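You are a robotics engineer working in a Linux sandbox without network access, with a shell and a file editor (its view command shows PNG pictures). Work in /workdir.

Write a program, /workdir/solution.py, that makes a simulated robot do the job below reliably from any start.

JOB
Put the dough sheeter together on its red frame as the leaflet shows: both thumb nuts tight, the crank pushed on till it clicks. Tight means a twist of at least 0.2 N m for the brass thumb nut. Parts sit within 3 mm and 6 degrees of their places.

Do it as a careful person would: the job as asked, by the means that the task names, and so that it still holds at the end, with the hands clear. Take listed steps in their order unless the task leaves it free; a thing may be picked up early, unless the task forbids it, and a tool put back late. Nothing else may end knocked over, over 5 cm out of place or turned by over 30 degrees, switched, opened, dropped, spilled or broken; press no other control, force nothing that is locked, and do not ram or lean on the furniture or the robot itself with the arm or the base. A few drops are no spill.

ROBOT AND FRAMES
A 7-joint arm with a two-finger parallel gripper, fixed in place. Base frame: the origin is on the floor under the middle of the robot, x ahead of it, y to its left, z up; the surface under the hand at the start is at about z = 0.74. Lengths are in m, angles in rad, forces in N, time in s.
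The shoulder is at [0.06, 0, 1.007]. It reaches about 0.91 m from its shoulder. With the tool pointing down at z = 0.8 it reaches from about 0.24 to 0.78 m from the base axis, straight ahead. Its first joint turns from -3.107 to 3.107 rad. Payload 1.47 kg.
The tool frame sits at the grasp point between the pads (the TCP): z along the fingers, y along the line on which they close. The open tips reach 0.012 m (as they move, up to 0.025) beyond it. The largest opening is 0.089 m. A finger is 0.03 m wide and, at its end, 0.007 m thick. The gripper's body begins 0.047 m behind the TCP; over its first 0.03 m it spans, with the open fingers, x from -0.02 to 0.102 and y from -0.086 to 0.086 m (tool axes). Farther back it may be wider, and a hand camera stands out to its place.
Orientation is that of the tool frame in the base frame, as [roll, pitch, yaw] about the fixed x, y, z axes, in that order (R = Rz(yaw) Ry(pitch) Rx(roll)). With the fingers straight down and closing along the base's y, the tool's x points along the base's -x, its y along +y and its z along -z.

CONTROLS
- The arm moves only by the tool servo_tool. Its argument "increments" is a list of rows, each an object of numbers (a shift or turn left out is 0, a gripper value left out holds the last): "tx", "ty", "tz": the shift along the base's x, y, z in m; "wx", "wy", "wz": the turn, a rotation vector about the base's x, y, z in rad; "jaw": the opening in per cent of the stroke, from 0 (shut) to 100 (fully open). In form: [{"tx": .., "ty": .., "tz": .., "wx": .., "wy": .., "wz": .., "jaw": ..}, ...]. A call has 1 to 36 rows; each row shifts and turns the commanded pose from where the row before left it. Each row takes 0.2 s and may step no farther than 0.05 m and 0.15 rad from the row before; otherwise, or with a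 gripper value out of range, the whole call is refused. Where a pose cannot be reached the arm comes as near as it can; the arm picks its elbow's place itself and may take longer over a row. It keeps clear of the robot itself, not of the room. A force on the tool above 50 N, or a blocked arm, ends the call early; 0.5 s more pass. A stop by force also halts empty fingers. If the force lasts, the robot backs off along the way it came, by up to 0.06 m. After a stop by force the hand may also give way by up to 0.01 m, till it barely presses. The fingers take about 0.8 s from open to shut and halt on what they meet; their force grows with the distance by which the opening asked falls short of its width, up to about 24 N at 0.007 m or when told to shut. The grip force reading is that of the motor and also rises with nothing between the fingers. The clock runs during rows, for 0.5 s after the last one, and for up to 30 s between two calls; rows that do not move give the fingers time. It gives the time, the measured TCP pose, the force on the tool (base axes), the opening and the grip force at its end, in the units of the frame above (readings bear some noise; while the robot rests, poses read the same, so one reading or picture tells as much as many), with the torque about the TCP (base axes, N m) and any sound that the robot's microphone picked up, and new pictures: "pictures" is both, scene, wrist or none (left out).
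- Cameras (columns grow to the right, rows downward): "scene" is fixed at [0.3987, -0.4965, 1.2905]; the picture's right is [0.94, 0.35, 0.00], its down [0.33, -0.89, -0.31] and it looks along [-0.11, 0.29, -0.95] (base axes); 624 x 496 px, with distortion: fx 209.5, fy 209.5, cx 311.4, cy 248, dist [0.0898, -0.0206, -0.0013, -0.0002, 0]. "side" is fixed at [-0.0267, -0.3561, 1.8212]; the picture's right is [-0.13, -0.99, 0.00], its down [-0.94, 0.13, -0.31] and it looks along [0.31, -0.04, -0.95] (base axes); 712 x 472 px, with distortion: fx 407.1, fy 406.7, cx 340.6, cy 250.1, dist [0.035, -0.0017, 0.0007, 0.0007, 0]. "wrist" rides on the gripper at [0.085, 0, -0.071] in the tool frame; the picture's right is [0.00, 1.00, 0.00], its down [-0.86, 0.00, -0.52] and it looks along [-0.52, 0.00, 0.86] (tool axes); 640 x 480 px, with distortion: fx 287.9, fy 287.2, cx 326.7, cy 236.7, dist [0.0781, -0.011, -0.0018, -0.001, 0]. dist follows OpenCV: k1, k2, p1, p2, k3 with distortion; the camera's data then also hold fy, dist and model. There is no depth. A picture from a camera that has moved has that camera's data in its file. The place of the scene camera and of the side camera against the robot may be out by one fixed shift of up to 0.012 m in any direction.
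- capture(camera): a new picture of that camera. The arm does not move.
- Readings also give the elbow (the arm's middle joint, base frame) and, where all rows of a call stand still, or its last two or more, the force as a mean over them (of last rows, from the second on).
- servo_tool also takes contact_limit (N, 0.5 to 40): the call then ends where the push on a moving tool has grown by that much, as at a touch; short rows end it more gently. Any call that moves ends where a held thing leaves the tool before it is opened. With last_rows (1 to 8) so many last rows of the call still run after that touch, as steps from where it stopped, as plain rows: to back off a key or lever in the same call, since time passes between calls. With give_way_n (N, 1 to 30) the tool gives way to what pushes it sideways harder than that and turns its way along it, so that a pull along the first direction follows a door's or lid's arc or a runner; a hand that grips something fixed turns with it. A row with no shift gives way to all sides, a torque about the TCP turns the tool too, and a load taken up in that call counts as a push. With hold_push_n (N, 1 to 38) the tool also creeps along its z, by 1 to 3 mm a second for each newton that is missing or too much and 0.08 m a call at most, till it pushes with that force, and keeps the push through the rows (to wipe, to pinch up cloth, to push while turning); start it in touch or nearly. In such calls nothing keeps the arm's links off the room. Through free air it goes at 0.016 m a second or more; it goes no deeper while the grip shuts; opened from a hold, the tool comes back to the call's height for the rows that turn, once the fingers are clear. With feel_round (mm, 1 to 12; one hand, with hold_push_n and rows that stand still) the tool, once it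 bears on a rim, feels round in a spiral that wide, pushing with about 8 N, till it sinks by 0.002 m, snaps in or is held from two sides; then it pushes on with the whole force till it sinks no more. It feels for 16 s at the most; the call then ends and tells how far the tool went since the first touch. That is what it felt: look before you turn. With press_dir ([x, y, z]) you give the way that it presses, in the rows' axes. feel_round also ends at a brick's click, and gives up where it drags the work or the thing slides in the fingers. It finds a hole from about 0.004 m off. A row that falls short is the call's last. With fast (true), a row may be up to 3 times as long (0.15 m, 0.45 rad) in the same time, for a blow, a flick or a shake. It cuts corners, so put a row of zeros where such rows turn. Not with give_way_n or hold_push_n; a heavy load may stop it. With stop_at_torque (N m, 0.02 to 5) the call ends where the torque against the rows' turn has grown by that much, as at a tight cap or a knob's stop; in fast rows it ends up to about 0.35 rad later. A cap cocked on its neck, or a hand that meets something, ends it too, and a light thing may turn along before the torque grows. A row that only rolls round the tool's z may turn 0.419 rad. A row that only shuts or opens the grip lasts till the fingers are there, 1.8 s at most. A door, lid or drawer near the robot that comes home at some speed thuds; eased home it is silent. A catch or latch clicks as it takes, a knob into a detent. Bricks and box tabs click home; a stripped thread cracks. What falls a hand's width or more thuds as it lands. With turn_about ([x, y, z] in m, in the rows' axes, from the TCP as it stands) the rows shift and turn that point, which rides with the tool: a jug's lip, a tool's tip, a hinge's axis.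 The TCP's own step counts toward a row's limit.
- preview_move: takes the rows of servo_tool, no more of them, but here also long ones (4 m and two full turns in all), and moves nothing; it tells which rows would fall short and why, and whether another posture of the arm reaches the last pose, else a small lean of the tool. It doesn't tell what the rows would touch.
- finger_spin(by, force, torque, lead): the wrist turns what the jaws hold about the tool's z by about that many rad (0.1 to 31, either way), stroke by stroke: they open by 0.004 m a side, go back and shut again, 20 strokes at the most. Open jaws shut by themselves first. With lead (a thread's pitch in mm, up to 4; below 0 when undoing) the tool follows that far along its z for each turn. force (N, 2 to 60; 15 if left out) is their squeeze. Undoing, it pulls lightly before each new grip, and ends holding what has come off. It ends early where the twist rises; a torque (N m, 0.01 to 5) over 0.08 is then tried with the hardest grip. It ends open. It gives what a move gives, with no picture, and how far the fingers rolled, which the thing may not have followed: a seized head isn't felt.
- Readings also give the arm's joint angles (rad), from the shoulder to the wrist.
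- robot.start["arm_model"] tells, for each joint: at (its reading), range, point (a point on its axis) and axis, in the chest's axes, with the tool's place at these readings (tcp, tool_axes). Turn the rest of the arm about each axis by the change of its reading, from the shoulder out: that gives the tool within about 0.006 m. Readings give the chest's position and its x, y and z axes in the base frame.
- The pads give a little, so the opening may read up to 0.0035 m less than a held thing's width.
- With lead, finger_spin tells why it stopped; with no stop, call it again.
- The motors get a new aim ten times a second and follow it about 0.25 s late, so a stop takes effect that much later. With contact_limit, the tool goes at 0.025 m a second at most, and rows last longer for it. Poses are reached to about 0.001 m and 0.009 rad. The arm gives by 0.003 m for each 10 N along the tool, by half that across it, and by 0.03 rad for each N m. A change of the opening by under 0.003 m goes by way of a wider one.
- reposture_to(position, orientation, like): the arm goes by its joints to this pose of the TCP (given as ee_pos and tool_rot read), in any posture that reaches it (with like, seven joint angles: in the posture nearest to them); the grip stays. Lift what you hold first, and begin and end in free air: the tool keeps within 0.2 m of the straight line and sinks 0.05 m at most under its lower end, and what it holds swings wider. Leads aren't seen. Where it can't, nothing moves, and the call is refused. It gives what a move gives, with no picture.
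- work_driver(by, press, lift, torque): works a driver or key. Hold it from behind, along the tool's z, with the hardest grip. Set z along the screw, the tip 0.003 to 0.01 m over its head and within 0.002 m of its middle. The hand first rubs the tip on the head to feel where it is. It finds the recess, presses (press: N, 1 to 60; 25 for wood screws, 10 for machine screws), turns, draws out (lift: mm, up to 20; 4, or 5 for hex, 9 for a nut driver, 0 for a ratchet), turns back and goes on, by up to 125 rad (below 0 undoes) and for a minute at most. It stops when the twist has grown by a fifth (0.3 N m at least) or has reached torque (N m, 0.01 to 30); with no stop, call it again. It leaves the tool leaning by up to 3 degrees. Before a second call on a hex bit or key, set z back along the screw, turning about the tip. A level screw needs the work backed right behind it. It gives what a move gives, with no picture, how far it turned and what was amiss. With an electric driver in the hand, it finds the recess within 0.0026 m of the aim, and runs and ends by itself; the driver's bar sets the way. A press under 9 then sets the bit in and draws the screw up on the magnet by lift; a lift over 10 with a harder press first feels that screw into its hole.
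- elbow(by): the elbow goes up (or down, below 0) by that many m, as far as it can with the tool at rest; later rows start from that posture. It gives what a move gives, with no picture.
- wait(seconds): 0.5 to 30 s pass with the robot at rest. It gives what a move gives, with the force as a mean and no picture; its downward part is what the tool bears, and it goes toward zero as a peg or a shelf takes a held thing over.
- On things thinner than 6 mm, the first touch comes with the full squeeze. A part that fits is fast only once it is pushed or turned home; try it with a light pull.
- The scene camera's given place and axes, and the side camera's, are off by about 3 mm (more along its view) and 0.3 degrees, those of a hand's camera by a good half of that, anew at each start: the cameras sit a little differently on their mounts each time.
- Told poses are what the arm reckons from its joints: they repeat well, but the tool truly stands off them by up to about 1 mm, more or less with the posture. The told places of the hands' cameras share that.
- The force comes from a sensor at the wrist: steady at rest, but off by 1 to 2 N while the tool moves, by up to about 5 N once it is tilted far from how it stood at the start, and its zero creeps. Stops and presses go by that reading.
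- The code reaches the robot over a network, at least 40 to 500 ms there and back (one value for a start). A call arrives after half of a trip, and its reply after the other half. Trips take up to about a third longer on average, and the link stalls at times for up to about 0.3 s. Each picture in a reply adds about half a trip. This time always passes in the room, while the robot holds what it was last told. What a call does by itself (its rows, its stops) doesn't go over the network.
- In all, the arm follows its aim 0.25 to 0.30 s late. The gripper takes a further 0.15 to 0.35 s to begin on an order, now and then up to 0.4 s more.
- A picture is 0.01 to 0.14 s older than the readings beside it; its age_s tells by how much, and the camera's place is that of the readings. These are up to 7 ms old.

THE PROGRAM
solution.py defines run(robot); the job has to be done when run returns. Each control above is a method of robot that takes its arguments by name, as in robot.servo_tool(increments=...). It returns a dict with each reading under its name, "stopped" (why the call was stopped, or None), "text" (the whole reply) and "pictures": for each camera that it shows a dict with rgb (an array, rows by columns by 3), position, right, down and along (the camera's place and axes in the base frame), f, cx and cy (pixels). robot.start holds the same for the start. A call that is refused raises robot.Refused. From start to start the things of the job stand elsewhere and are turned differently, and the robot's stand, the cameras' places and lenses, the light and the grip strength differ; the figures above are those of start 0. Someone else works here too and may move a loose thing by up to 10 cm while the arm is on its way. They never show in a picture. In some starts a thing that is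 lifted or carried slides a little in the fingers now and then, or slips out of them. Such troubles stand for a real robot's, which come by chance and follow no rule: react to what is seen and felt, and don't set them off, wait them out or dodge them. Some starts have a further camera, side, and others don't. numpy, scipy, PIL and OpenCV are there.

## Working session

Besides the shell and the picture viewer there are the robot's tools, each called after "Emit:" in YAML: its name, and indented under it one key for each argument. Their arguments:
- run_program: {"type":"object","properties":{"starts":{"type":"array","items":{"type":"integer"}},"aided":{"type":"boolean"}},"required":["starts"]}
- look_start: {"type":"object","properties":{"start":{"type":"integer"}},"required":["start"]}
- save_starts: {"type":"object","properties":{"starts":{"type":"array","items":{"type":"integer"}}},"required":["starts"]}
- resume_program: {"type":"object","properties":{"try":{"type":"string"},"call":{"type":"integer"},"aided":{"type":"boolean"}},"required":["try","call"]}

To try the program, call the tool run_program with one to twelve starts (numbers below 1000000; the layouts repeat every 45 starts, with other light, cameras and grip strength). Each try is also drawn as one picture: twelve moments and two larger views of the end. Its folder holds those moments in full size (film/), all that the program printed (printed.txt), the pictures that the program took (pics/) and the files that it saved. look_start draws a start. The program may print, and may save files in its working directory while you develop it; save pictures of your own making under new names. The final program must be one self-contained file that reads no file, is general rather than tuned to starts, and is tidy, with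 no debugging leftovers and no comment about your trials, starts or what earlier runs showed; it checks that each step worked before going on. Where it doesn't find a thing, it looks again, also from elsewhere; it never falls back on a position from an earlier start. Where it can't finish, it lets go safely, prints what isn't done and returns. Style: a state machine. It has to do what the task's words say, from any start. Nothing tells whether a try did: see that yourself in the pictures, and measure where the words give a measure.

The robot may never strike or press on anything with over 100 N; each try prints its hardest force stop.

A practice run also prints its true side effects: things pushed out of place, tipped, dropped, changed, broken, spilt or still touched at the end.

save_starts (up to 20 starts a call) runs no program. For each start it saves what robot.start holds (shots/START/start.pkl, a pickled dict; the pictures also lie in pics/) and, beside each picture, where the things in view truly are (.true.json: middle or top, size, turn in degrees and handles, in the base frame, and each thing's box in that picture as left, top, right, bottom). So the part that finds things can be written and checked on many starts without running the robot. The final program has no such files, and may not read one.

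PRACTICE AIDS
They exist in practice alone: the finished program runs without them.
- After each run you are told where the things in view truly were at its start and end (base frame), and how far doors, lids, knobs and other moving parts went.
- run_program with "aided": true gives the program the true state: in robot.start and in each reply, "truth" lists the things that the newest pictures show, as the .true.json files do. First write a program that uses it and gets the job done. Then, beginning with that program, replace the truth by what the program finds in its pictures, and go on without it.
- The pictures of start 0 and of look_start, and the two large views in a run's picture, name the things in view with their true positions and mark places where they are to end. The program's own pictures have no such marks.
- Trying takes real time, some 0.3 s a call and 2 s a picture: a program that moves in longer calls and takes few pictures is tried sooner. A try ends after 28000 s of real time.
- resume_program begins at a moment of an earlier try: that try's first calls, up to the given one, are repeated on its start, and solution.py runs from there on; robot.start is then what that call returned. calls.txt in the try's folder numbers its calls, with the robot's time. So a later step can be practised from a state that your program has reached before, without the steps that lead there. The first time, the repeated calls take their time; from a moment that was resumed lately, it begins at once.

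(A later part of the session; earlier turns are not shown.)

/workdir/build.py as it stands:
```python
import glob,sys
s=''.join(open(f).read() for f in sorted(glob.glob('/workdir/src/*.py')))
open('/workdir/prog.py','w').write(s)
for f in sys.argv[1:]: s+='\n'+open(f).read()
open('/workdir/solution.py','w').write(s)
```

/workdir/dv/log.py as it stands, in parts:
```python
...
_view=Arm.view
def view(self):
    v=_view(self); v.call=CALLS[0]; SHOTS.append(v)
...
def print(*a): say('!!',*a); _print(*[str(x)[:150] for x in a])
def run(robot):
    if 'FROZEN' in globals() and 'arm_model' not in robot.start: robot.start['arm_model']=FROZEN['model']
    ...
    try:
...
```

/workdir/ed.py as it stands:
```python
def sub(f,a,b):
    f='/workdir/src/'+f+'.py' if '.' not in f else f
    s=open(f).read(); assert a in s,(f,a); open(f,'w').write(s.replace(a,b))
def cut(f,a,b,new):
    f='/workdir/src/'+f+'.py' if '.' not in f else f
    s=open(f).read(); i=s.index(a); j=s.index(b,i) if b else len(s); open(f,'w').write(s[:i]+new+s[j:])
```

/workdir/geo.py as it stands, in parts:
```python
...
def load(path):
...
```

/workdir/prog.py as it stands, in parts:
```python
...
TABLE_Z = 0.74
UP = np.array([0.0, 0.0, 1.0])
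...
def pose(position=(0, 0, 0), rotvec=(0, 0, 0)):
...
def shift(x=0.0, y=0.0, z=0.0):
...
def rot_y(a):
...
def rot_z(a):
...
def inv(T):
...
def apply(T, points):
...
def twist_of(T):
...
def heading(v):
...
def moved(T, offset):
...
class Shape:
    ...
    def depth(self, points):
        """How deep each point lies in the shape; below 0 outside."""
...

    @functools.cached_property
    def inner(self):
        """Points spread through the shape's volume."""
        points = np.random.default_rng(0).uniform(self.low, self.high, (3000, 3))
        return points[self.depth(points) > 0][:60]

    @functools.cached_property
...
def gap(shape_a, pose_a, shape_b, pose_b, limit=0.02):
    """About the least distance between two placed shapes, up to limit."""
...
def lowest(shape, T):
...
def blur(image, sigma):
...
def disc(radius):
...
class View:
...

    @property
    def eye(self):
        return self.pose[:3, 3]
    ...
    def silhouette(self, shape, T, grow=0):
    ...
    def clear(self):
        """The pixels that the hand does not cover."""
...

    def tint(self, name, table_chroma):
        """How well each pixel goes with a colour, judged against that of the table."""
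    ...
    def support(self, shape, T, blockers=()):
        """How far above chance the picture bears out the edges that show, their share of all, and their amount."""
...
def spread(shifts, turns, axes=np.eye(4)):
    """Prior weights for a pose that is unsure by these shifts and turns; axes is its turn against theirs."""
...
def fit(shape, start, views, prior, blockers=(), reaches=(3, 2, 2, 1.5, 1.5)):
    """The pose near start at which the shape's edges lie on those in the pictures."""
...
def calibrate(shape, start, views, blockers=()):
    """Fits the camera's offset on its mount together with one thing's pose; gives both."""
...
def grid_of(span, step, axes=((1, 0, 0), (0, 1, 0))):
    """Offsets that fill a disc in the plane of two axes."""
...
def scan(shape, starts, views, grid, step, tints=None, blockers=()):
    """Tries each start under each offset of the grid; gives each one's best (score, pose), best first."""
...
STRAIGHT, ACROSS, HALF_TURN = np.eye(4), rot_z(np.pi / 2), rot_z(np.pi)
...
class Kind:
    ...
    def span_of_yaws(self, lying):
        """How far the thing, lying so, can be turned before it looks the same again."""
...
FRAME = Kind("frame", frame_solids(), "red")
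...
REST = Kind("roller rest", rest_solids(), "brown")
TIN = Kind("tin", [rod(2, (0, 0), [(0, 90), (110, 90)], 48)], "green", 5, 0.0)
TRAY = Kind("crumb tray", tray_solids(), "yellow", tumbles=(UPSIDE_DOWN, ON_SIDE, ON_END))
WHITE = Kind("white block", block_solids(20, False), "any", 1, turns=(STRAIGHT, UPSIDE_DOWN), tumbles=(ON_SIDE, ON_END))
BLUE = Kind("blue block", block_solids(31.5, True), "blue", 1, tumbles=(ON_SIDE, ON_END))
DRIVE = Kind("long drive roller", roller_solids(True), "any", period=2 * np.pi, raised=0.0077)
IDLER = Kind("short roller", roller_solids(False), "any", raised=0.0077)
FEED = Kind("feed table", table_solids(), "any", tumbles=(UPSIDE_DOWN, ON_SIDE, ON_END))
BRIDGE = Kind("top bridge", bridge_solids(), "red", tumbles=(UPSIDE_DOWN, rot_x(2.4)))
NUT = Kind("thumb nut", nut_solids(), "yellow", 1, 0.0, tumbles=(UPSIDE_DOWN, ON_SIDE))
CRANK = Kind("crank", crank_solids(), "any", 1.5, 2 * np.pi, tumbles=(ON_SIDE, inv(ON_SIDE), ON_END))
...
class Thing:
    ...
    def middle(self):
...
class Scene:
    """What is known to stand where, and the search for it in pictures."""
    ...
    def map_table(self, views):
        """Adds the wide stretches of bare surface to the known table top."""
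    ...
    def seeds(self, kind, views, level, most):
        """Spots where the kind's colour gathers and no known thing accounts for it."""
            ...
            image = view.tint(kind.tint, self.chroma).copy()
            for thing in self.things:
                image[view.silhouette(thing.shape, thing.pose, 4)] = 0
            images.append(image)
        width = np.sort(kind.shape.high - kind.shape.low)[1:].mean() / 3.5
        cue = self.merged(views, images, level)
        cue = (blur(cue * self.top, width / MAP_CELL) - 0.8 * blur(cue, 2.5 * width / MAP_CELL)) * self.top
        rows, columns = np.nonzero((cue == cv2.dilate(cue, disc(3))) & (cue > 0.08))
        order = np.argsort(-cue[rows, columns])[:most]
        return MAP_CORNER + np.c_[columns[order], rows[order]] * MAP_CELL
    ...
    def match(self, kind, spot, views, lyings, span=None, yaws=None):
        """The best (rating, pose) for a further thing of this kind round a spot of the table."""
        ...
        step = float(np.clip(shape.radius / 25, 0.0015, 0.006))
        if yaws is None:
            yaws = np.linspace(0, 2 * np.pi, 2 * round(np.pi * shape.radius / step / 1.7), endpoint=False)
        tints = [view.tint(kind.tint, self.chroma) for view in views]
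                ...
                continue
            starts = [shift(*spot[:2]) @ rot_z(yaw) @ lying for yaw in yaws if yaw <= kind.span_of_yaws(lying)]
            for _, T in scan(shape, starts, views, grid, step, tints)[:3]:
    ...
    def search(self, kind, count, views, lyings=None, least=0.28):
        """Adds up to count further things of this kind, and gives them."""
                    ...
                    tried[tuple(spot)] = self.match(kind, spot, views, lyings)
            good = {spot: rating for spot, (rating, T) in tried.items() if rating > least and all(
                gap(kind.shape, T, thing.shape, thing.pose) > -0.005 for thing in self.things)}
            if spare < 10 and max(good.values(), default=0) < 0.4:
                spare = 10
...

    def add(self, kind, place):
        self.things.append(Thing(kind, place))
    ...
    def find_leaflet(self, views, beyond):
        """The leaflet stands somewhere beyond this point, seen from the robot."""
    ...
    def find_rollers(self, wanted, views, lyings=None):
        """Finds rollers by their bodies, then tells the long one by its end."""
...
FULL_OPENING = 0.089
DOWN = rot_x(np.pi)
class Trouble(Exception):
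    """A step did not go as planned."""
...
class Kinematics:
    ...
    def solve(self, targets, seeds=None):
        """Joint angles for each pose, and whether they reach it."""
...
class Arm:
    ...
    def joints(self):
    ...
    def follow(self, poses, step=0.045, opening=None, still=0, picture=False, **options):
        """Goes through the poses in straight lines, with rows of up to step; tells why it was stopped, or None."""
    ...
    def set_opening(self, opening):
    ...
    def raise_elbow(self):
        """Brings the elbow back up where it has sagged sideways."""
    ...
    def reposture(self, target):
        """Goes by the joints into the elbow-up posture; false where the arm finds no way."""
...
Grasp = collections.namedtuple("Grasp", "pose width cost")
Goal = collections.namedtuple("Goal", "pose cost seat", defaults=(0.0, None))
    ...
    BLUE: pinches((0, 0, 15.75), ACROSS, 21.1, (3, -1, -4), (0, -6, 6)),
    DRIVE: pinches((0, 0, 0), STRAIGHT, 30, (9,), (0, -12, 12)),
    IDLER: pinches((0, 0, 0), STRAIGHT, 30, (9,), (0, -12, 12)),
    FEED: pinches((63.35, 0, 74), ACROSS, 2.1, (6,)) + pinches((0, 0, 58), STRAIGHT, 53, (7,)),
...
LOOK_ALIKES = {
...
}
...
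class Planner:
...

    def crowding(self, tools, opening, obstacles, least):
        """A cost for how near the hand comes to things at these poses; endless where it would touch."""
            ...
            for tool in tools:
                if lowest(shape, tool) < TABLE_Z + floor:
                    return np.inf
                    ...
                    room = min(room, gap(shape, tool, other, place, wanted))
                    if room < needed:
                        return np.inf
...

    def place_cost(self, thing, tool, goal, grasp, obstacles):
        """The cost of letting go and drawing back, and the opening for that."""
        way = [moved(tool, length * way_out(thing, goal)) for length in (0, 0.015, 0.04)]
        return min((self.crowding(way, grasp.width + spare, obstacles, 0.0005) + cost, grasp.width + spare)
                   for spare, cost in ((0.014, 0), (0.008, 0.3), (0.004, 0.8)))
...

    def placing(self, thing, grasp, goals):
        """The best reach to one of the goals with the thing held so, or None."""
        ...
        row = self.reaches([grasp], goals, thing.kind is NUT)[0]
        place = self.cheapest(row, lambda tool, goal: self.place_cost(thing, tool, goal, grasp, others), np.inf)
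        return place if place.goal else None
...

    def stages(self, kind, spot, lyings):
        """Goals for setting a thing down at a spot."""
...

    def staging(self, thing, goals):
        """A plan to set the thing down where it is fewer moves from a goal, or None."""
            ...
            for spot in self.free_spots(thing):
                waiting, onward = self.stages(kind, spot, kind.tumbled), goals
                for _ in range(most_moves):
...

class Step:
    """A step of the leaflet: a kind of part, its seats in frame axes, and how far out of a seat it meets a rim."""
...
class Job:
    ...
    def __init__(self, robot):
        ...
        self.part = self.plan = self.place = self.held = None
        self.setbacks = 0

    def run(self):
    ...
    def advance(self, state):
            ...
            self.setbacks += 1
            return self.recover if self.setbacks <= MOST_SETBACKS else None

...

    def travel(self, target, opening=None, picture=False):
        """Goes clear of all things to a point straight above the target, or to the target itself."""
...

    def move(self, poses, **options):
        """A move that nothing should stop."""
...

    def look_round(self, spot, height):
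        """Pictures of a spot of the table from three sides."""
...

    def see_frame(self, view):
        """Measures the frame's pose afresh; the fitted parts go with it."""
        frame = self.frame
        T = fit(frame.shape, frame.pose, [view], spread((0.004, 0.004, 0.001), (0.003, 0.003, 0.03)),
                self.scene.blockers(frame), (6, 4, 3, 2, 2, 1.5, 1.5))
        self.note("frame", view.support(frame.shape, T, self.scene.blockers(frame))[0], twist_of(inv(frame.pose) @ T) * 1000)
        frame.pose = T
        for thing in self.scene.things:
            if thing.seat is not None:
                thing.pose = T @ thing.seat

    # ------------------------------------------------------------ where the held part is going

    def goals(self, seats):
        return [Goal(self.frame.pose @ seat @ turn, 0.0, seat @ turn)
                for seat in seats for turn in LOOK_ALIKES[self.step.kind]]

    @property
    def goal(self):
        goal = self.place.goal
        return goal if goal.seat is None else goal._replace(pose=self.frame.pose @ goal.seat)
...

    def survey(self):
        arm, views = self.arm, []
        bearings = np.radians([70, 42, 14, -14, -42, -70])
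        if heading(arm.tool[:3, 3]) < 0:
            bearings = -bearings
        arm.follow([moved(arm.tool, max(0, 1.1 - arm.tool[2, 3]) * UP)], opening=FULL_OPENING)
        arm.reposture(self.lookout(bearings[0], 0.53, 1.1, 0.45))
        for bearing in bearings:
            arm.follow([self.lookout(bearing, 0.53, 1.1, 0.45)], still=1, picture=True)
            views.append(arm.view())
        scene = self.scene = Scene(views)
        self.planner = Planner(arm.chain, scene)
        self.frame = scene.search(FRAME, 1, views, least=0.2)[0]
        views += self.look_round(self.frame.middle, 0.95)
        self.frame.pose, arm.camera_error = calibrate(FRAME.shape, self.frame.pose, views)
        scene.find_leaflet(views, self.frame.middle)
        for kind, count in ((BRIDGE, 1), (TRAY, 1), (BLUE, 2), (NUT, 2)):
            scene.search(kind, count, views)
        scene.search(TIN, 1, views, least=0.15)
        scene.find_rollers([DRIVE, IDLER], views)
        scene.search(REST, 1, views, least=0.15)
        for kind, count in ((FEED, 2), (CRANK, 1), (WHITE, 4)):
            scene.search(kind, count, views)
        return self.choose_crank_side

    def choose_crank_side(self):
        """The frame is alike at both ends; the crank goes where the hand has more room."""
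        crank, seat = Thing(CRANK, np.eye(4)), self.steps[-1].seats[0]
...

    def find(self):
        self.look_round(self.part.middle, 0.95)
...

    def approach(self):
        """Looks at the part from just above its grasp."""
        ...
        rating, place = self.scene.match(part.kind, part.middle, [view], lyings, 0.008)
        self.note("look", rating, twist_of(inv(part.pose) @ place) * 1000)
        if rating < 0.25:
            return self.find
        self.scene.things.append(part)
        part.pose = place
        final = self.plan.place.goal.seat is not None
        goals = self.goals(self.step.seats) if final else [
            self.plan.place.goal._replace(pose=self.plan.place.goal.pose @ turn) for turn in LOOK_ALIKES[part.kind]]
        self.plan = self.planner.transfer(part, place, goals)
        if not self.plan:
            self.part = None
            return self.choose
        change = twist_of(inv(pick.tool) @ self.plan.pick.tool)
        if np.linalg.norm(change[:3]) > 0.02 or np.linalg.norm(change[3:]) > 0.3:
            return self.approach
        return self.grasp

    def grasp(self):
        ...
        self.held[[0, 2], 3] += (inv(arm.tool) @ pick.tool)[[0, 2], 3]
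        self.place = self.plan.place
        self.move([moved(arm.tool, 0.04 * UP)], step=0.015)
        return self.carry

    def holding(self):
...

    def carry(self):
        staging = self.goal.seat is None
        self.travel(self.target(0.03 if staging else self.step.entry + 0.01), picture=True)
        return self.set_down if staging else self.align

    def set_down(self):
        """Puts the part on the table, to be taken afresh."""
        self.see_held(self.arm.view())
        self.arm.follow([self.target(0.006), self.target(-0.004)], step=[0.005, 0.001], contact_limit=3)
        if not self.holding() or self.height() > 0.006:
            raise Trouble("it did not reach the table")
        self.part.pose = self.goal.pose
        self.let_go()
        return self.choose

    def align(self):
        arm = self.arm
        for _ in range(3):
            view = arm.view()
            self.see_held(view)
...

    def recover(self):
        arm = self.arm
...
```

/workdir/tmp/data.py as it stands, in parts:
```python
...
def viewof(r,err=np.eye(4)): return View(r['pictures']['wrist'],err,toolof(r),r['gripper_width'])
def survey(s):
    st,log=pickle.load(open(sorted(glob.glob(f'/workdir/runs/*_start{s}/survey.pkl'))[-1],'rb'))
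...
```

```bash
cd /workdir && python3 lg.py 013
```

```text
##### 013_start0
 cam [-0.35 -0.38 -0.09 1.18 -1.1 1.59] frame56 leafl65 topbr58 crumb58 blueb51 blueb48 thumb54 thumb47 short54 short49 longd16 rolle31 feedt67 feedt46 crank54 w
  sides [1.56 1.61]
 plan 3.3 g1.3 p1.3/0 p0.8/0 crumb tray: L0.6 H0.51 H0.56 lower[-0.0,-0.9,0.3] C[0.64,0.7,-0.2,0.4,-26.9,-11.8,0.2]
 plan 1.5 g0.4 p0.0/0 p1.1/0 white block: L0.54 H0.54 H0.49 lower[0.3,-0.2,-0.0] C[0.41,0.3,0.2,0.2,-1.4,8.3,-0.4]
 plan 1.9 g0.7 p0.0/0 p1.2/0 white block: L0.56 !! white block, grasp: the fingers did not close on the part == recover white block cpu56 !! left: [(white block, 1), (long drive roller, 1)]
##### 013_start2
 cam [0.31 -0.47 2.13 -2.11 4.12 1.12] frame46 leafl52 topbr63 crumb63 blueb52 blueb49 thumb69 thumb69 short49 short44 longd15 rolle33 feedt62 feedt35 crank51 wh
  sides [1.58 1.53]
 plan 4.6 g1.3 p1.6/0 p1.7/0 crumb tray: L0.52 H0.46 H0.49 lower[-0.1,-0.3,0.0] C[0.58,1.0,0.5,0.8,25.5,-15.3,3.4]
 plan 1.6 g1.0 p0.0/0 p0.6/0 white block: L0.56 H0.56 H0.53 lower[0.1,0.7,0.1] C[0.35,0.0,-0.0,0.4,-4.9,2.6,-15.7]
 plan 15.6 g0.3 p1.1/30 p14.3/60 white block: L0.49 == set_down white block cpu136 H0.57
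 plan 7.5 g0.7 p4.1/50 p2.7/40 white block: L0.62 H0.51 H0.59 lower[0.3,1.8,-0.5] C[0.49,0.1,-0.4,0.3,1.9,-1.0,-1.1]
 plan 2.1 g0.2 p0.1/10 p1.8/10 long drive roller: L0.44 !! long drive roller, carry: stopped in row 1: the held thing left the tool == recover long drive roller cpu145 == find long drive roller cpu145 !! left: [(long drive roller, 1), (blue block, 2)]
```

```bash
cd /workdir && python3 lg.py 013_start2 63-75 x; python3 lg.py 013_start0 38-45; grep -c elbow runs/013_start2/log.txt;  grep -B1 "elbow" runs/013_start2/log.txt | sed 's/F \[.*q357//' | head -12 | cut -c1-200; python3 -c "
import json
print([(t['centre'],t['tilt']) for t in json.load(open('shots/2/pics/000_scene.true.json'))['things'] if 'white' in t['name']])"; cd tmp; python3 -c "
from data import *
D=dump('013_start2')
print([(p[:3,3]*1000,p[2,2]) for n,p,s,_ in D[8]['things'] if 'white' in n])"; cd ..; python3 m.py 013_start2 2 '06[5-9]' '07[0-9]'
```

```text
##### 013_start2
 #63 t252.5 servo3 {give_way_n: 2} [501.5 58.1 812.3] F [-3.4 0.9 2. ] M [-0.05 -0.1 0.08] w21.1 q357 [0.3 -0.14 0.14] el 1.18 
 #64 t254.2 servo1 [502.4 58.3 812.3] F [-0.6 0.5 0.6] M [-0.07 -0.12 0.1 ] w34.7 q357 [0.3 -0.14 0.14] el 1.18 
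 #65 t257.0 servo10 [502.9 58.3 924.8] F [-0.4 0.2 0.8] M [-0.02 -0.14 0.05] w34.7 q357 [0.31 -0.11 0.13] el 1.21 PIC 
== check white block cpu142
 frame 0.5 [0.23 -0.1 0.16 -2.04 0.05 -1.14]
 check [0.49 0.47 70.39] [0.05 -0.42 0.31 1.87 -0.97 -1.13]
== choose white block cpu143
 plan 2.1 grasp 0.2 pick 0.1 tilt 10 open 46 place 1.8 tilt 10
== approach long drive roller cpu143
 #66 t261.4 servo11 [534.6 251.8 937.3] F [-0.1 0.3 0.5] M [-0.05 -0.02 0.01] w45.6 q357 [0.55 -0.3 -0.33] el 1.26 
 #67 t263.1 servo4 [536.2 251.4 836.4] F [0.2 0.7 0.4] M [-0.1 0.01 0. ] w45.6 q357 [0.54 -0.39 -0.26] el 1.23 PIC 
 look 0.44 [0.47 0.49 0.01 -0. 0.35 0.1 ]
 plan 2.1 grasp 0.2 pick 0.1 tilt 10 open 46 place 1.8 tilt 10
== grasp long drive roller cpu145
 #68 t265.6 servo1 [536.4 250.8 817.1] F [-0.5 1. 1.1] M [-0.11 -0.08 0.01] w45.6 q357 [0.52 -0.41 -0.25] el 1.23 
 #69 t268.1 servo8 {cl: 8} [535.2 251.2 777.3] F [0. 0.3 0.6] M [-0.04 0. 0.01] w45.6 q357 [0.49 -0.45 -0.22] el 1.21 
 #70 t270.3 servo1 [535.6 250.9 777.8] F [1. -0.4 1. ] M [-0.05 -0.06 0.02] w29.5 q357 [0.49 -0.45 -0.22] el 1.21 
 #71 t271.9 servo3 [535.7 251.8 818.4] F [-0.1 0.7 0.5] M [-0.1 -0.02 0.02] w20.8 q357 [0.52 -0.41 -0.24] el 1.23 
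== carry long drive roller cpu145
 #72 t272.9 servo13 [536.7 250.9 819.3] F [0.6 0.6 1.3] M [-0.09 0.06 0. ] w0.0 q357 [0.51 -0.41 -0.24] el 1.23 PIC stopped in row 1: the held thing left the tool
!! long drive roller, carry: stopped in row 1: the held thing left the tool
== recover long drive roller cpu145
== find long drive roller cpu145
 #73 t279.2 servo21 [522.3 230.2 948.5] F [-0.2 0.3 0.7] M [-0.05 -0.03 0. ] w88.7 q357 [0.21 -0.04 1.93] el 1.29 PIC 
 #74 t283.7 servo17 [523. 228.7 950.2] F [0.2 0.4 0.4] M [-0.06 0.01 -0.01] w88.7 q357 [0.35 -0.07 0.04] el 1.29 PIC 
 #75 t288.2 servo17 [523.5 228.4 950.4] F [-0.1 0.3 0.7] M [-0.04 -0.03 0. ] w88.7 q357 [0.49 -0.11 -1.82] el 1.29 PIC 
!! left: [(long drive roller, 1), (blue block, 2)]

##### 013_start0
 #38 t149.3 servo1 [404.5 -424.7 813.3] F [0. 0.3 0.4] M [-0.03 -0.01 0.01] w35.0  
 #39 t151.9 servo10 [404.9 -424.8 924.9] F [0. -0.1 0.5] M [0.02 -0.01 0. ] w35.0  PIC 
== check white block cpu51
 frame 0.57 [0.03 0.07 -0.08 0.71 -0.01 0.22]
 check [0.41 0.45 44.98] [0.29 0.21 0.19 -1.44 8.3 -0.44]
== choose white block cpu51
 plan 1.9 grasp 0.7 pick 0.0 tilt 0 open 37 place 1.2 tilt 0
== approach white block cpu53
 #40 t156.3 servo7 [380.6 -569.1 848.6] F [0. -0.2 0.5] M [0.04 -0.02 0.01] w37.2  
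 #41 t157.4 servo2 [381.5 -570.1 818.9] F [0.1 -0.3 0.3] M [0.07 0.02 0. ] w37.2  PIC 
 look 0.56 [0.15 -0.25 -0.02 -0.05 0.01 6.5 ]
 plan 1.9 grasp 0.7 pick 0.0 tilt 0 open 37 place 1.2 tilt 0
== grasp white block cpu56
 #42 t161.1 servo1 [381.9 -570.8 800.4] F [0.3 -0.7 0.6] M [0.09 0.04 0.01] w37.2  
 #43 t162.9 servo6 {cl: 8} [380.9 -568.4 770.7] F [0.3 -0.4 0.1] M [0.06 0.03 0.01] w37.2  
 #44 t164.3 servo1 [380.8 -568.4 770.7] F [0.5 -0.3 0.2] M [0.05 0.06 0.01] w0.0  
!! white block, grasp: the fingers did not close on the part
== recover white block cpu56
 #45 t165.1 servo1 [380.8 -568.4 770.7] F [0.1 -0.1 0.3] M [0.02 0. 0.01] w0.0  PIC 
!! left: [(white block, 1), (long drive roller, 1)]

2
   #9 t31.2 servo27  [486.3 -21.3 950.2]  [1.05 0.26 1.7 ] el 1.3 PIC 
   #10 t32.8 elbow0 {'by': 0.3} [485.7 -20.4 950.4]  [0.81 0.15 1.78] el 1.3  out of reach, approached as far as the arm can: row 1
--
   #27 t118.8 servo12  [ 652.1 -233.   818.8]  [ 0.53 -0.44  0.08] el 1.18  
   #28 t120.1 elbow0 {'by': 0.3} [ 651.7 -233.3  818.7]  [ 0.46 -0.38  0.04] el 1.18  out of reach, approached as far as the arm can: row 1
[([0.638, -0.232, 0.75], 0), ([0.48, -0.289, 0.75], 180), ([0.482, -0.197, 0.75], 0), ([0.482, -0.414, 0.75], 180)]
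[(array([ 481.3 , -413.25,  759.89]), np.float64(-0.9999999998013427)), (array([ 481.31, -413.25,  759.89]), np.float64(-0.9999999997910691)), (array([ 479.45, -287.99,  759.89]), np.float64(-0.9999999999891804)), (array([ 637.39, -230.51,  739.89]), np.float64(0.9999999997103692))]
```

View /workdir/tmp/a.png

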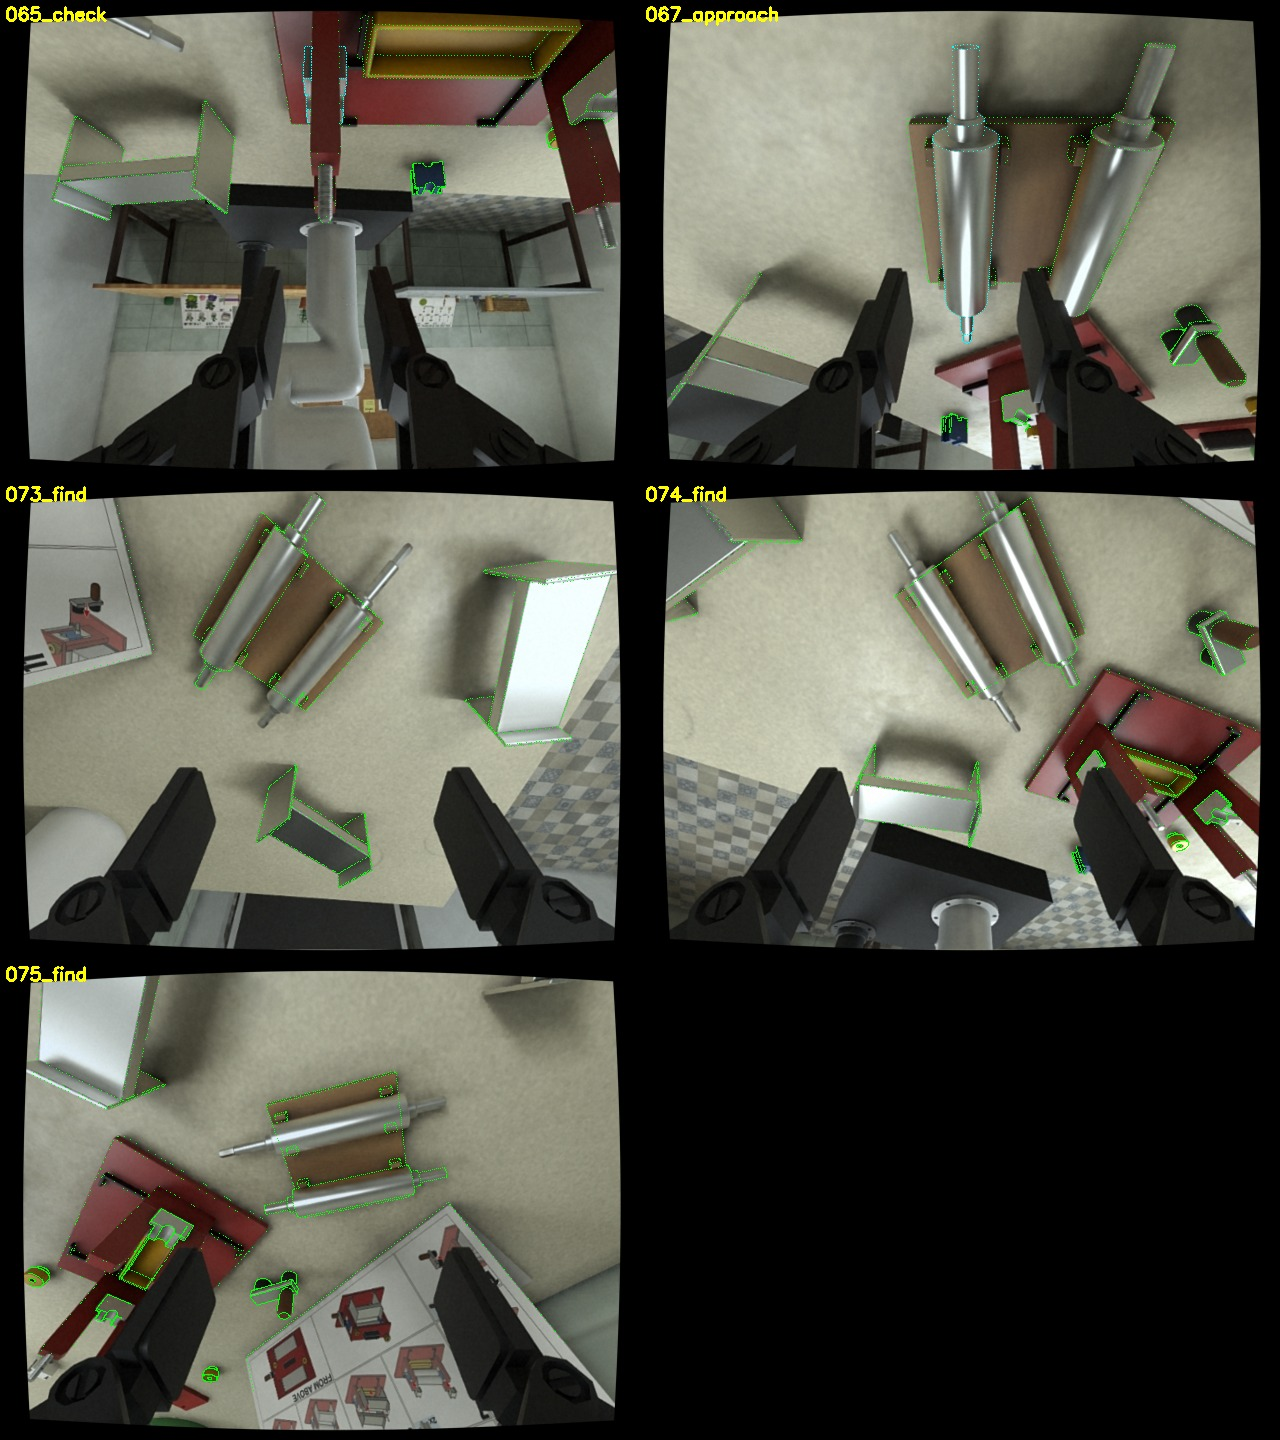

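```bash
cd /workdir/tmp && cat > q.py <<'E'
from data import *
ims=[]
for s in (0,1,3,6,7,8,9,10,11,12):
    st,vs=survey(s); sc=Scene(vs)
    g=[(v.tint('green',sc.chroma)*(blur(v.clear.astype('f'),1))).sum() for v in vs]
    best=max(vs,key=lambda v:(v.tint('green',sc.chroma)*np.exp(-((np.arange(640)-320)/250.)**2)[None]*(np.arange(480)<250)[:,None]).sum())
    ims.append(cv2.resize(np.clip(best.image,0,255).astype('u1')[:300],None,fx=.6,fy=.6,interpolation=cv2.INTER_AREA))
save(ims,3)
E
OMP_NUM_THREADS=1 python3 q.py
```

```text
(no output)
```

View /workdir/tmp/a.png

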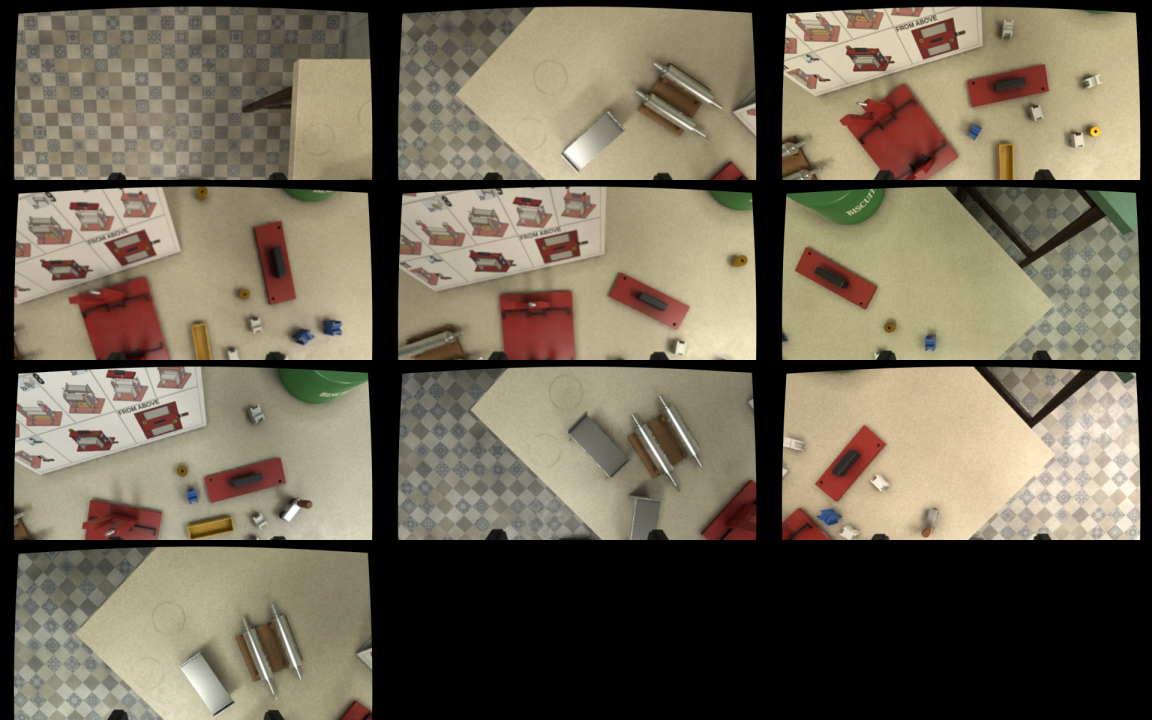

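```bash
cd /workdir && cat > tmp/e.py <<'E'
import sys; sys.path.insert(0,'/workdir')
from ed import *
# ---- scene
sub('e_scene','''            good = {spot: rating for spot, (rating, T) in tried.items() if rating > least and all(
                gap(kind.shape, T, thing.shape, thing.pose) > -0.005 for thing in self.things)}
''','''            good = {spot: rating for spot, (rating, T) in tried.items() if rating > least and self.has_room(kind, T)}
''')
sub('e_scene','''    def add(self''','''    def has_room(self, kind, T):
        """Whether such a thing at T would stand clear of the known ones."""
        return not any(gap(kind.shape, T, thing.shape, thing.pose) < -0.005 or thing.kind is kind
                       and np.linalg.norm(apply(T, kind.shape.middle) - thing.middle) < 0.015 for thing in self.things)

    def levels(self, spot):
        """The heights over the table of the surfaces at a spot on which something could lie."""
        heights = np.arange(0.0005, 0.17, 0.001)
        points = np.c_[np.tile(spot[:2], (len(heights), 1)), TABLE_Z + heights]
        solid = np.any([t.shape.depth(apply(inv(t.pose), points)) > -0.0005 for t in self.things], axis=0)
        return [heights[n] - 0.0005 for n in range(len(heights) - 15)
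                if (n == 0 or solid[n - 1]) and not solid[n:n + 15].any()]

    def search_fallen(self, kind, views, near):
        """The best (rating, pose) for a thing that lies anyhow, on the table or on other things."""
        def tries(spots):
            for spot in spots:
                lyings = [shift(z=level) @ lying for level in self.levels(spot) for lying in kind.tumbled]
                T = self.match(kind, spot, views, lyings)[1]
                blockers = self.blockers(middle=apply(T, kind.shape.middle))
                loose = fit(kind.shape, T, views, spread(0.005, 0.2), blockers, (5, 4, 3, 3, 2, 2, 1.5, 1.5))
                for place, doubt in ((T, 0.0), (loose, 0.04)):
                    if self.has_room(kind, place) and lowest(kind.shape, place) > TABLE_Z - 0.003:
                        yield self.rating(kind, place, views, blockers) - doubt, place

        level = TABLE_Z + min(kind.shape.high - kind.shape.low) / 2
        spots = np.vstack([self.seeds(kind, views, level + lift, 5) for lift in (0.0, 0.012)])
        spots = [spot for n, spot in enumerate(spots) if all(np.linalg.norm(spot - other) > 0.008 for other in spots[:n])]
        best = max(tries(spots), key=lambda item: item[0], default=(0.0, None))
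        if best[0] < 0.35:
            spots = near[:2] + grid_of(0.09, 0.008 + 0.55 * kind.shape.radius)[:, :2]
            best = max([best, *tries(spots)], key=lambda item: item[0])
        return best

    def add(self''')
cut('e_scene','''            for thing in self.things:
                image[view.silhouette''','        width = np.sort','''            for thing in self.things:
                mask = view.silhouette(thing.shape, thing.pose, 4)
                if thing.kind.tint not in ("any", kind.tint):
                    mask &= cv2.dilate(view.tint(thing.kind.tint, self.chroma), disc(2)) + view.dark > 0.2
                    mask |= view.silhouette(thing.shape, thing.pose, 4) & ~view.silhouette(thing.shape, thing.pose)
                image[mask] = 0
            images.append(image)
''')
sub('d_vision','''    def tint(self''','''    @functools.cached_property
    def dark(self):
        brightness = self.image.max(axis=2)
        return cv2.dilate((brightness < 0.3 * np.median(brightness)).astype(np.float32), disc(2))

    def tint(self''')
# ---- job
cut('h_job','    def look_round(','    def see_frame(','''    def look_round(self, spot, height=0.95):
        """Pictures of a spot of the table from three sides."""
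        offset = (spot - self.arm.chain.shoulder)[:2]
        distance = np.clip(np.linalg.norm(offset), 0.3, 0.62)
        spins = np.array([1.9, 0.0, -1.9]) * (1 if self.arm.joints[6] < 0 else -1)
        views = []
        for spin in spins:
            for tilt, rise in ((0.0, 0.0), (0.0, 0.06), (0.2, 0.12)):
                target = self.lookout(heading(offset), distance, height + rise, tilt, spin)
                if self.planner.clear([target], self.shapes(FULL_OPENING), self.obstacles(), 0.02):
                    views.append(self.look_from(target, FULL_OPENING if self.held is None else None))
                    break
        return views

    def sweep(self, turn=0.0):
        """Pictures of all that is in reach: a near row, then a far row on the way back."""
        arm, views = self.arm, []
        side = 1 if heading(arm.tool[:3, 3]) > 0 else -1
        row = [self.lookout(side * np.radians(bearing) + turn, 0.53, 1.1, 0.45) for bearing in (70, 42, 14, -14, -42, -70)]
        row += [self.lookout(side * np.radians(bearing) + turn, 0.66, 1.12, 0.8) for bearing in (-66, -33, 0, 33, 66)]
        arm.follow([moved(arm.tool, max(0, 1.1 - arm.tool[2, 3]) * UP)], opening=FULL_OPENING)
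        arm.reposture(row[0])
        for target in row:
            arm.follow([target], still=1, picture=True)
            views.append(arm.view())
        arm.follow([self.lookout(heading(arm.tool[:3, 3]), 0.5, 1.1, 0.2)])
        return views

    def see_held(self, view):
        """Measures how the part sits in the fingers; it may have slid or turned between the pads."""
        shape, tool = self.part.shape, view.tool
        blockers = self.scene.blockers(self.part, apply(tool @ self.held, shape.middle))
        pads, results = shift(z=0.018), []
        for slide, turn in ((0.008, 12), (0.012 + 0.6 * shape.radius, 60)):
            starts = [tool @ pads @ rot_y(angle) @ inv(pads) @ self.held for angle in np.radians(np.arange(-turn, turn + 1, 3))]
            found = scan(shape, starts, [view], grid_of(slide, 0.001, tool[:3, [0, 2]].T), 0.001, None, blockers)
            for doubt, T in [(0.0, tool @ self.held)] + [(0.001 * turn, T) for _, T in found[:3]]:
                T = fit(shape, T, [view], spread((0.002, 0.0005, 0.002), (0.003, 0.05, 0.003), inv(tool) @ T), blockers,
                        (4, 3, 2, 2, 1.5, 1.5))
                results.append((view.support(shape, T, blockers).rating - doubt, T))
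            rating, T = max(results, key=lambda item: item[0])
            if rating > 0.35:
                break
        self.note("held", rating, twist_of(inv(tool) @ T @ inv(self.held)) * 1000)
        if rating < 0.15:
            raise Trouble("it does not show in the fingers")
        self.held = inv(tool) @ T
        self.part.pose = T

''')
cut('h_job','    def see_frame(','    # ------------------------------------------------------------ where','''    def see_frame(self, view):
        """Measures the frame's pose afresh, and looks for it round about if it is not there."""
        frame, scene = self.frame, self.scene
        T = fit(frame.shape, frame.pose, [view], spread((0.004, 0.004, 0.001), (0.003, 0.003, 0.03)),
                scene.blockers(frame), (6, 4, 3, 2, 2, 1.5, 1.5))
        rating = view.support(frame.shape, T, scene.blockers(frame)).rating
        self.note("frame", rating, twist_of(inv(frame.pose) @ T) * 1000)
        if rating < 0.2:
            self.frame_seen = False
            raise Trouble("the frame does not show where it stood")
        self.set_frame(T)

    def set_frame(self, place):
        """The fitted parts go with the frame."""
        self.frame.pose, self.frame_seen = place, True
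        for thing in self.scene.things:
            if thing.seat is not None:
                thing.pose = place @ thing.seat

''')
cut('h_job','    def travel(','    def move(','''    def shapes(self, opening=0.0):
        """What moves with the tool, each with its pose in tool axes."""
        if self.held is None:
            return [(fingers_at(max(self.arm.opening, opening)), np.eye(4)), (HAND_BODY, np.eye(4))]
        return [(fingers_at(self.arm.opening), np.eye(4)), (HAND_BODY, np.eye(4)), (self.part.shape, self.held)]

    def obstacles(self):
        return self.planner.obstacles(None if self.held is None else self.part)

    def travel(self, target, opening=None, picture=False):
        """Goes clear of all things to a point straight above the target, or to the target itself."""
        path = self.planner.route(self.arm.tool, target, self.shapes(opening or 0.0), self.obstacles())
        if path is None:
            raise Trouble("no clear way for the hand")
        self.move(path, opening=opening, still=1, picture=picture)
        self.arm.raise_elbow()

''')
sub('h_job','''        self.setbacks = 0
''','''        self.setbacks = self.misfits = self.searches = 0
        self.frame_seen, self.missing = False, None
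''')
cut('h_job','    def survey(','    def choose_crank_side(','''    def survey(self):
        """Finds the frame, the parts and whatever else stands on the table."""
        self.searches += 1
        views = self.sweep(0.15 * (self.searches - 1))
        scene = self.scene = Scene(views)
        self.planner = Planner(self.arm.chain, scene)
        if not scene.search(FRAME, 1, views, least=0.2):
            if self.searches < 3:
                return self.survey
            print("the frame is nowhere to be seen")
            return self.give_up
        self.frame = scene.things[0]
        scene.find_leaflet(views, self.frame.middle)
        close = self.look_round(self.frame.middle)
        views += close
        place, self.arm.camera_error = calibrate(FRAME.shape, self.frame.pose, views)
        self.set_frame(place)
        for kind, count in ((TIN, 1), (BRIDGE, 1), (TRAY, 1), (BLUE, 2), (NUT, 2)):
            scene.search(kind, count, views)
        scene.find_rollers([DRIVE, IDLER], views)
        scene.search(REST, 1, views, least=0.15)
        for kind, count in ((FEED, 2), (CRANK, 1), (WHITE, 4)):
            scene.search(kind, count, views)
        self.searches = 0
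        return self.choose_crank_side

''')
cut('h_job','    def find(','    def approach(','''    def lose(self, fallen):
        """Takes the present part off the list of known things, to be looked for."""
        self.scene.things.remove(self.part)
        self.missing = Missing(self.part.kind, self.part.middle, fallen)
        self.part = self.held = None

    def find(self):
        """Looks for a part round the spot where it was last, then over the whole table."""
        scene, self.searches = self.scene, self.searches + 1
        kind, near, fallen = self.missing or Missing(self.step.kind, None, False)
        if self.searches > 4:
            print(f"the {kind.name} is nowhere to be seen")
            return self.give_up
        if near is not None and self.searches % 2:
            views = self.look_round(near, 0.92 + 0.02 * self.searches)
        else:
            views = self.sweep(0.2 * (-1) ** (self.searches // 2))
        scene.map_table(views)
        known = len(scene.things)
        if not fallen and kind in (DRIVE, IDLER):
            scene.find_rollers([kind], views)
        elif not fallen:
            scene.search(kind, 1, views, least=0.33)
        if len(scene.things) == known:
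            rating, place = scene.search_fallen(kind, views, self.frame.middle if near is None else near)
            self.note("fallen", rating, place is not None and twist_of(place))
            if rating < 0.35 - 0.03 * self.searches:
                return self.find
            scene.add(kind, place)
        self.part, self.missing, self.searches = scene.things[-1], None, 0
        return self.choose

''')
sub('h_job','''class Step:''','''Missing = collections.namedtuple("Missing", "kind near fallen")


class Step:''')
sub('h_job','''        self.note("look", rating, twist_of(inv(part.pose) @ place) * 1000)
        if rating < 0.25:
            return self.find
        self.scene.things.append(part)
        part.pose = place
        final = self.plan.place.goal.seat is not None
        goals = self.goals(self.step.seats) if final else [
            self.plan.place.goal._replace(pose=self.plan.place.goal.pose @ turn) for turn in LOOK_ALIKES[part.kind]]
        self.plan = self.planner.transfer(part, place, goals)
        if not self.plan:
            self.part = None
            return self.choose
''','''        self.scene.things.append(part)
        self.note("look", rating, twist_of(inv(part.pose) @ place) * 1000)
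        if rating < 0.28:
            self.lose(fallen=False)
            raise Trouble("it is not where it was")
        turned_over = place[2, 2] * part.pose[2, 2] < -0.9
        part.pose = place
        plan = self.planner.transfer(part, place, self.alike_goals(self.plan.place.goal))
        if turned_over or not plan:
            self.part = None
            raise Trouble("it lies otherwise than it seemed")
        self.plan = plan
''')
sub('h_job','''    @property
    def goal(self):''','''    def alike_goals(self, goal):
        if goal.seat is not None:
            return self.goals(self.step.seats)
        return [goal._replace(pose=goal.pose @ turn) for turn in LOOK_ALIKES[self.part.kind]]

    @property
    def goal(self):''')
sub('h_job','''        self.place = self.plan.place
        self.move([moved(arm.tool, 0.04 * UP)], step=0.015)
        return self.carry
''','''        self.place, self.misfits = self.plan.place, 0
        self.move([moved(arm.tool, 0.01 * UP), moved(arm.tool, 0.04 * UP)], step=[0.005, 0.015], still=1, picture=True)
        return self.carry
''')
cut('h_job','    def carry(','    def set_down(','''    def carry(self):
        """Takes the part to its goal, or to a free spot where it no longer sits well in the fingers."""
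        part, planner = self.part, self.planner
        if not self.holding():
            raise Trouble("it left the fingers")
        self.see_held(self.arm.view())
        grasp = Grasp(inv(self.held), self.plan.grasp.width, 0.0)
        goals = self.alike_goals(self.goal)
        place = None if self.misfits >= 2 else planner.placing(part, grasp, goals, slack=0.002)
        for spot in [] if place else planner.free_spots(part):
            place = place or planner.placing(part, grasp, planner.stages(part.kind, spot, LOOK_ALIKES[part.kind]))
        if not place:
            raise Trouble("there is no place for it as it is held")
        self.place = place
        staging = self.goal.seat is None
        self.travel(self.target(0.03 if staging else self.step.entry + 0.01), picture=True)
        return self.set_down if staging else self.align

''')
cut('h_job','    def recover(','def run(robot)','''    # ------------------------------------------------------------ states: after a setback

    def recover(self):
        """Gets the hand clear, then takes the work up again from what is known."""
        arm = self.arm
        if self.held is not None:
            self.part.pose = arm.tool @ self.held
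            if self.holding():
                self.misfits += 1
                arm.follow([moved(arm.tool, np.clip(self.step.entry + 0.008 - self.height(), 0, 0.1) * self.out)], step=0.005)
            else:
                self.lose(fallen=True)
        if self.held is None and self.plan and arm.opening < self.plan.pick.opening - 0.004:
            arm.set_opening(self.plan.grasp.width + 0.008)
        arm.follow([moved(arm.tool, max(0.0, TABLE_Z + 0.19 - arm.tool[2, 3]) * UP)], step=0.015)
        arm.straighten()
        if not self.frame_seen:
            return self.find_frame if self.frame else self.survey
        if self.held is not None:
            return self.carry
        return self.find if self.missing else self.choose

    def find_frame(self):
        frame, scene = self.frame, self.scene
        views = self.look_round(frame.middle, 1.0)
        everything, scene.things = scene.things, [t for t in scene.things if t.seat is None and t is not frame]
        yaws = np.radians(np.arange(-45, 46, 3))
        rating, place = scene.match(FRAME, frame.middle, views, [shift(*-frame.middle[:2]) @ frame.pose], 0.13, yaws)
        scene.things = everything
        if rating < 0.15:
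            raise Trouble("the frame does not show")
        self.set_frame(place)
        return self.recover

    def give_up(self):
        return None


''')
sub('h_job','return self.recover if self.setbacks <= MOST_SETBACKS else None','return self.recover if self.setbacks <= MOST_SETBACKS else self.give_up')
sub('f_arm','''    def view(self):''','''    def straighten(self):
        """Goes back into the elbow-up posture, high over the table, if the wrist has swung out of it."""
        if np.abs(self.chain.solve([self.tool])[0][0] - self.joints)[4:].max() > 1.2:
            self.follow([moved(self.tool, max(0.0, TABLE_Z + 0.36 - self.tool[2, 3]) * UP)], step=0.02)
            self.reposture(shift(*self.chain.shoulder[:2]) @ rot_z(heading(self.tool[:3, 3])) @ shift(0.42, 0, 1.1) @ DOWN)

    def view(self):''')
# ---- planner
sub('g_plan','''    def placing(self, thing, grasp, goals):''','''    def placing(self, thing, grasp, goals, slack=0.0):''')
sub('g_plan','''self.place_cost(thing, tool, goal, grasp, others), np.inf)''','''self.place_cost(thing, tool, goal, grasp, others, slack), np.inf)''')
sub('g_plan','''    def place_cost(self, thing, tool, goal, grasp, obstacles):''','''    def place_cost(self, thing, tool, goal, grasp, obstacles, slack=0.0):''')
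sub('g_plan','obstacles, 0.0005) + cost','obstacles, 0.0005, slack) + cost')
sub('g_plan','''    def crowding(self, tools, opening, obstacles, least):''','''    def crowding(self, tools, opening, obstacles, least, slack=0.0):''')
sub('g_plan','TABLE_Z + floor:','TABLE_Z + floor - slack:')
sub('g_plan','if room < needed:','if room < needed - slack:')
cut('g_plan','    def stages(','    def staging(','''    def stages(self, kind, spot, turns=(STRAIGHT,)):
        """Goals for setting a thing down at a spot."""
        return [Goal(shift(*spot[:2]) @ rot_z(yaw) @ lying @ turn, 0.0 if lying is kind.tumbled[0] else 1.0)
                for lying in kind.tumbled for turn in turns
                for yaw in np.arange(0, kind.span_of_yaws(lying) + 0.001, np.pi / 4)]

''')
sub('g_plan','self.stages(kind, spot, kind.tumbled), goals','self.stages(kind, spot), goals')
sub('g_plan','pinches((0, 0, 0), STRAIGHT, 30, (9,), (0, -12, 12)),\n    IDLER','pinches((2, 0, 0), STRAIGHT, 30, (10,), (0, -12, 12)),\n    IDLER')
sub('g_plan','IDLER: pinches((0, 0, 0), STRAIGHT, 30, (9,)','IDLER: pinches((0, 0, 0), STRAIGHT, 30, (10,)')
sub('e_scene','if yaw <= kind.span_of_yaws(lying)]','if yaw <= kind.span_of_yaws(lying) or given]')
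sub('e_scene','''        if yaws is None:
''','''        given = yaws is not None
        if not given:
''')
sub('/workdir/tmp/data.py',"D[:6]]","D[:11]]")
E
python3 tmp/e.py && python3 build.py dv/log.py && cd tmp && python3 -c "
from data import *
c=chain(0)
for d,h,t in ((.53,1.1,.45),(.66,1.12,.8),(.7,1.12,.8),(.66,1.05,.8),(.5,1.1,.2)):
    print(c.solve([shift(.06)@shift(d,0,h)@rot_y(-t)@DOWN]))
"
```

```text
(array([[ 0.  , -0.16,  0.  ,  2.  ,  0.  ,  0.85,  0.  ]]), array([ True]))
(array([[0.  , 0.11, 0.  , 1.85, 0.  , 0.39, 0.  ]]), array([ True]))
(array([[ 0.  ,  0.24, -0.  ,  1.67,  0.  ,  0.43,  0.  ]]), array([ True]))
(array([[ 0.  ,  0.17, -0.  ,  1.98,  0.  ,  0.2 ,  0.  ]]), array([ True]))
(array([[ 0.  , -0.09, -0.  ,  1.82,  0.  ,  1.21,  0.  ]]), array([ True]))
```

```bash
cd /workdir && sed -i 's/0.66, 1.12, 0.8/0.7, 1.14, 0.8/' src/h_job.py && python3 build.py dv/log.py
```

```text
(no output)
```

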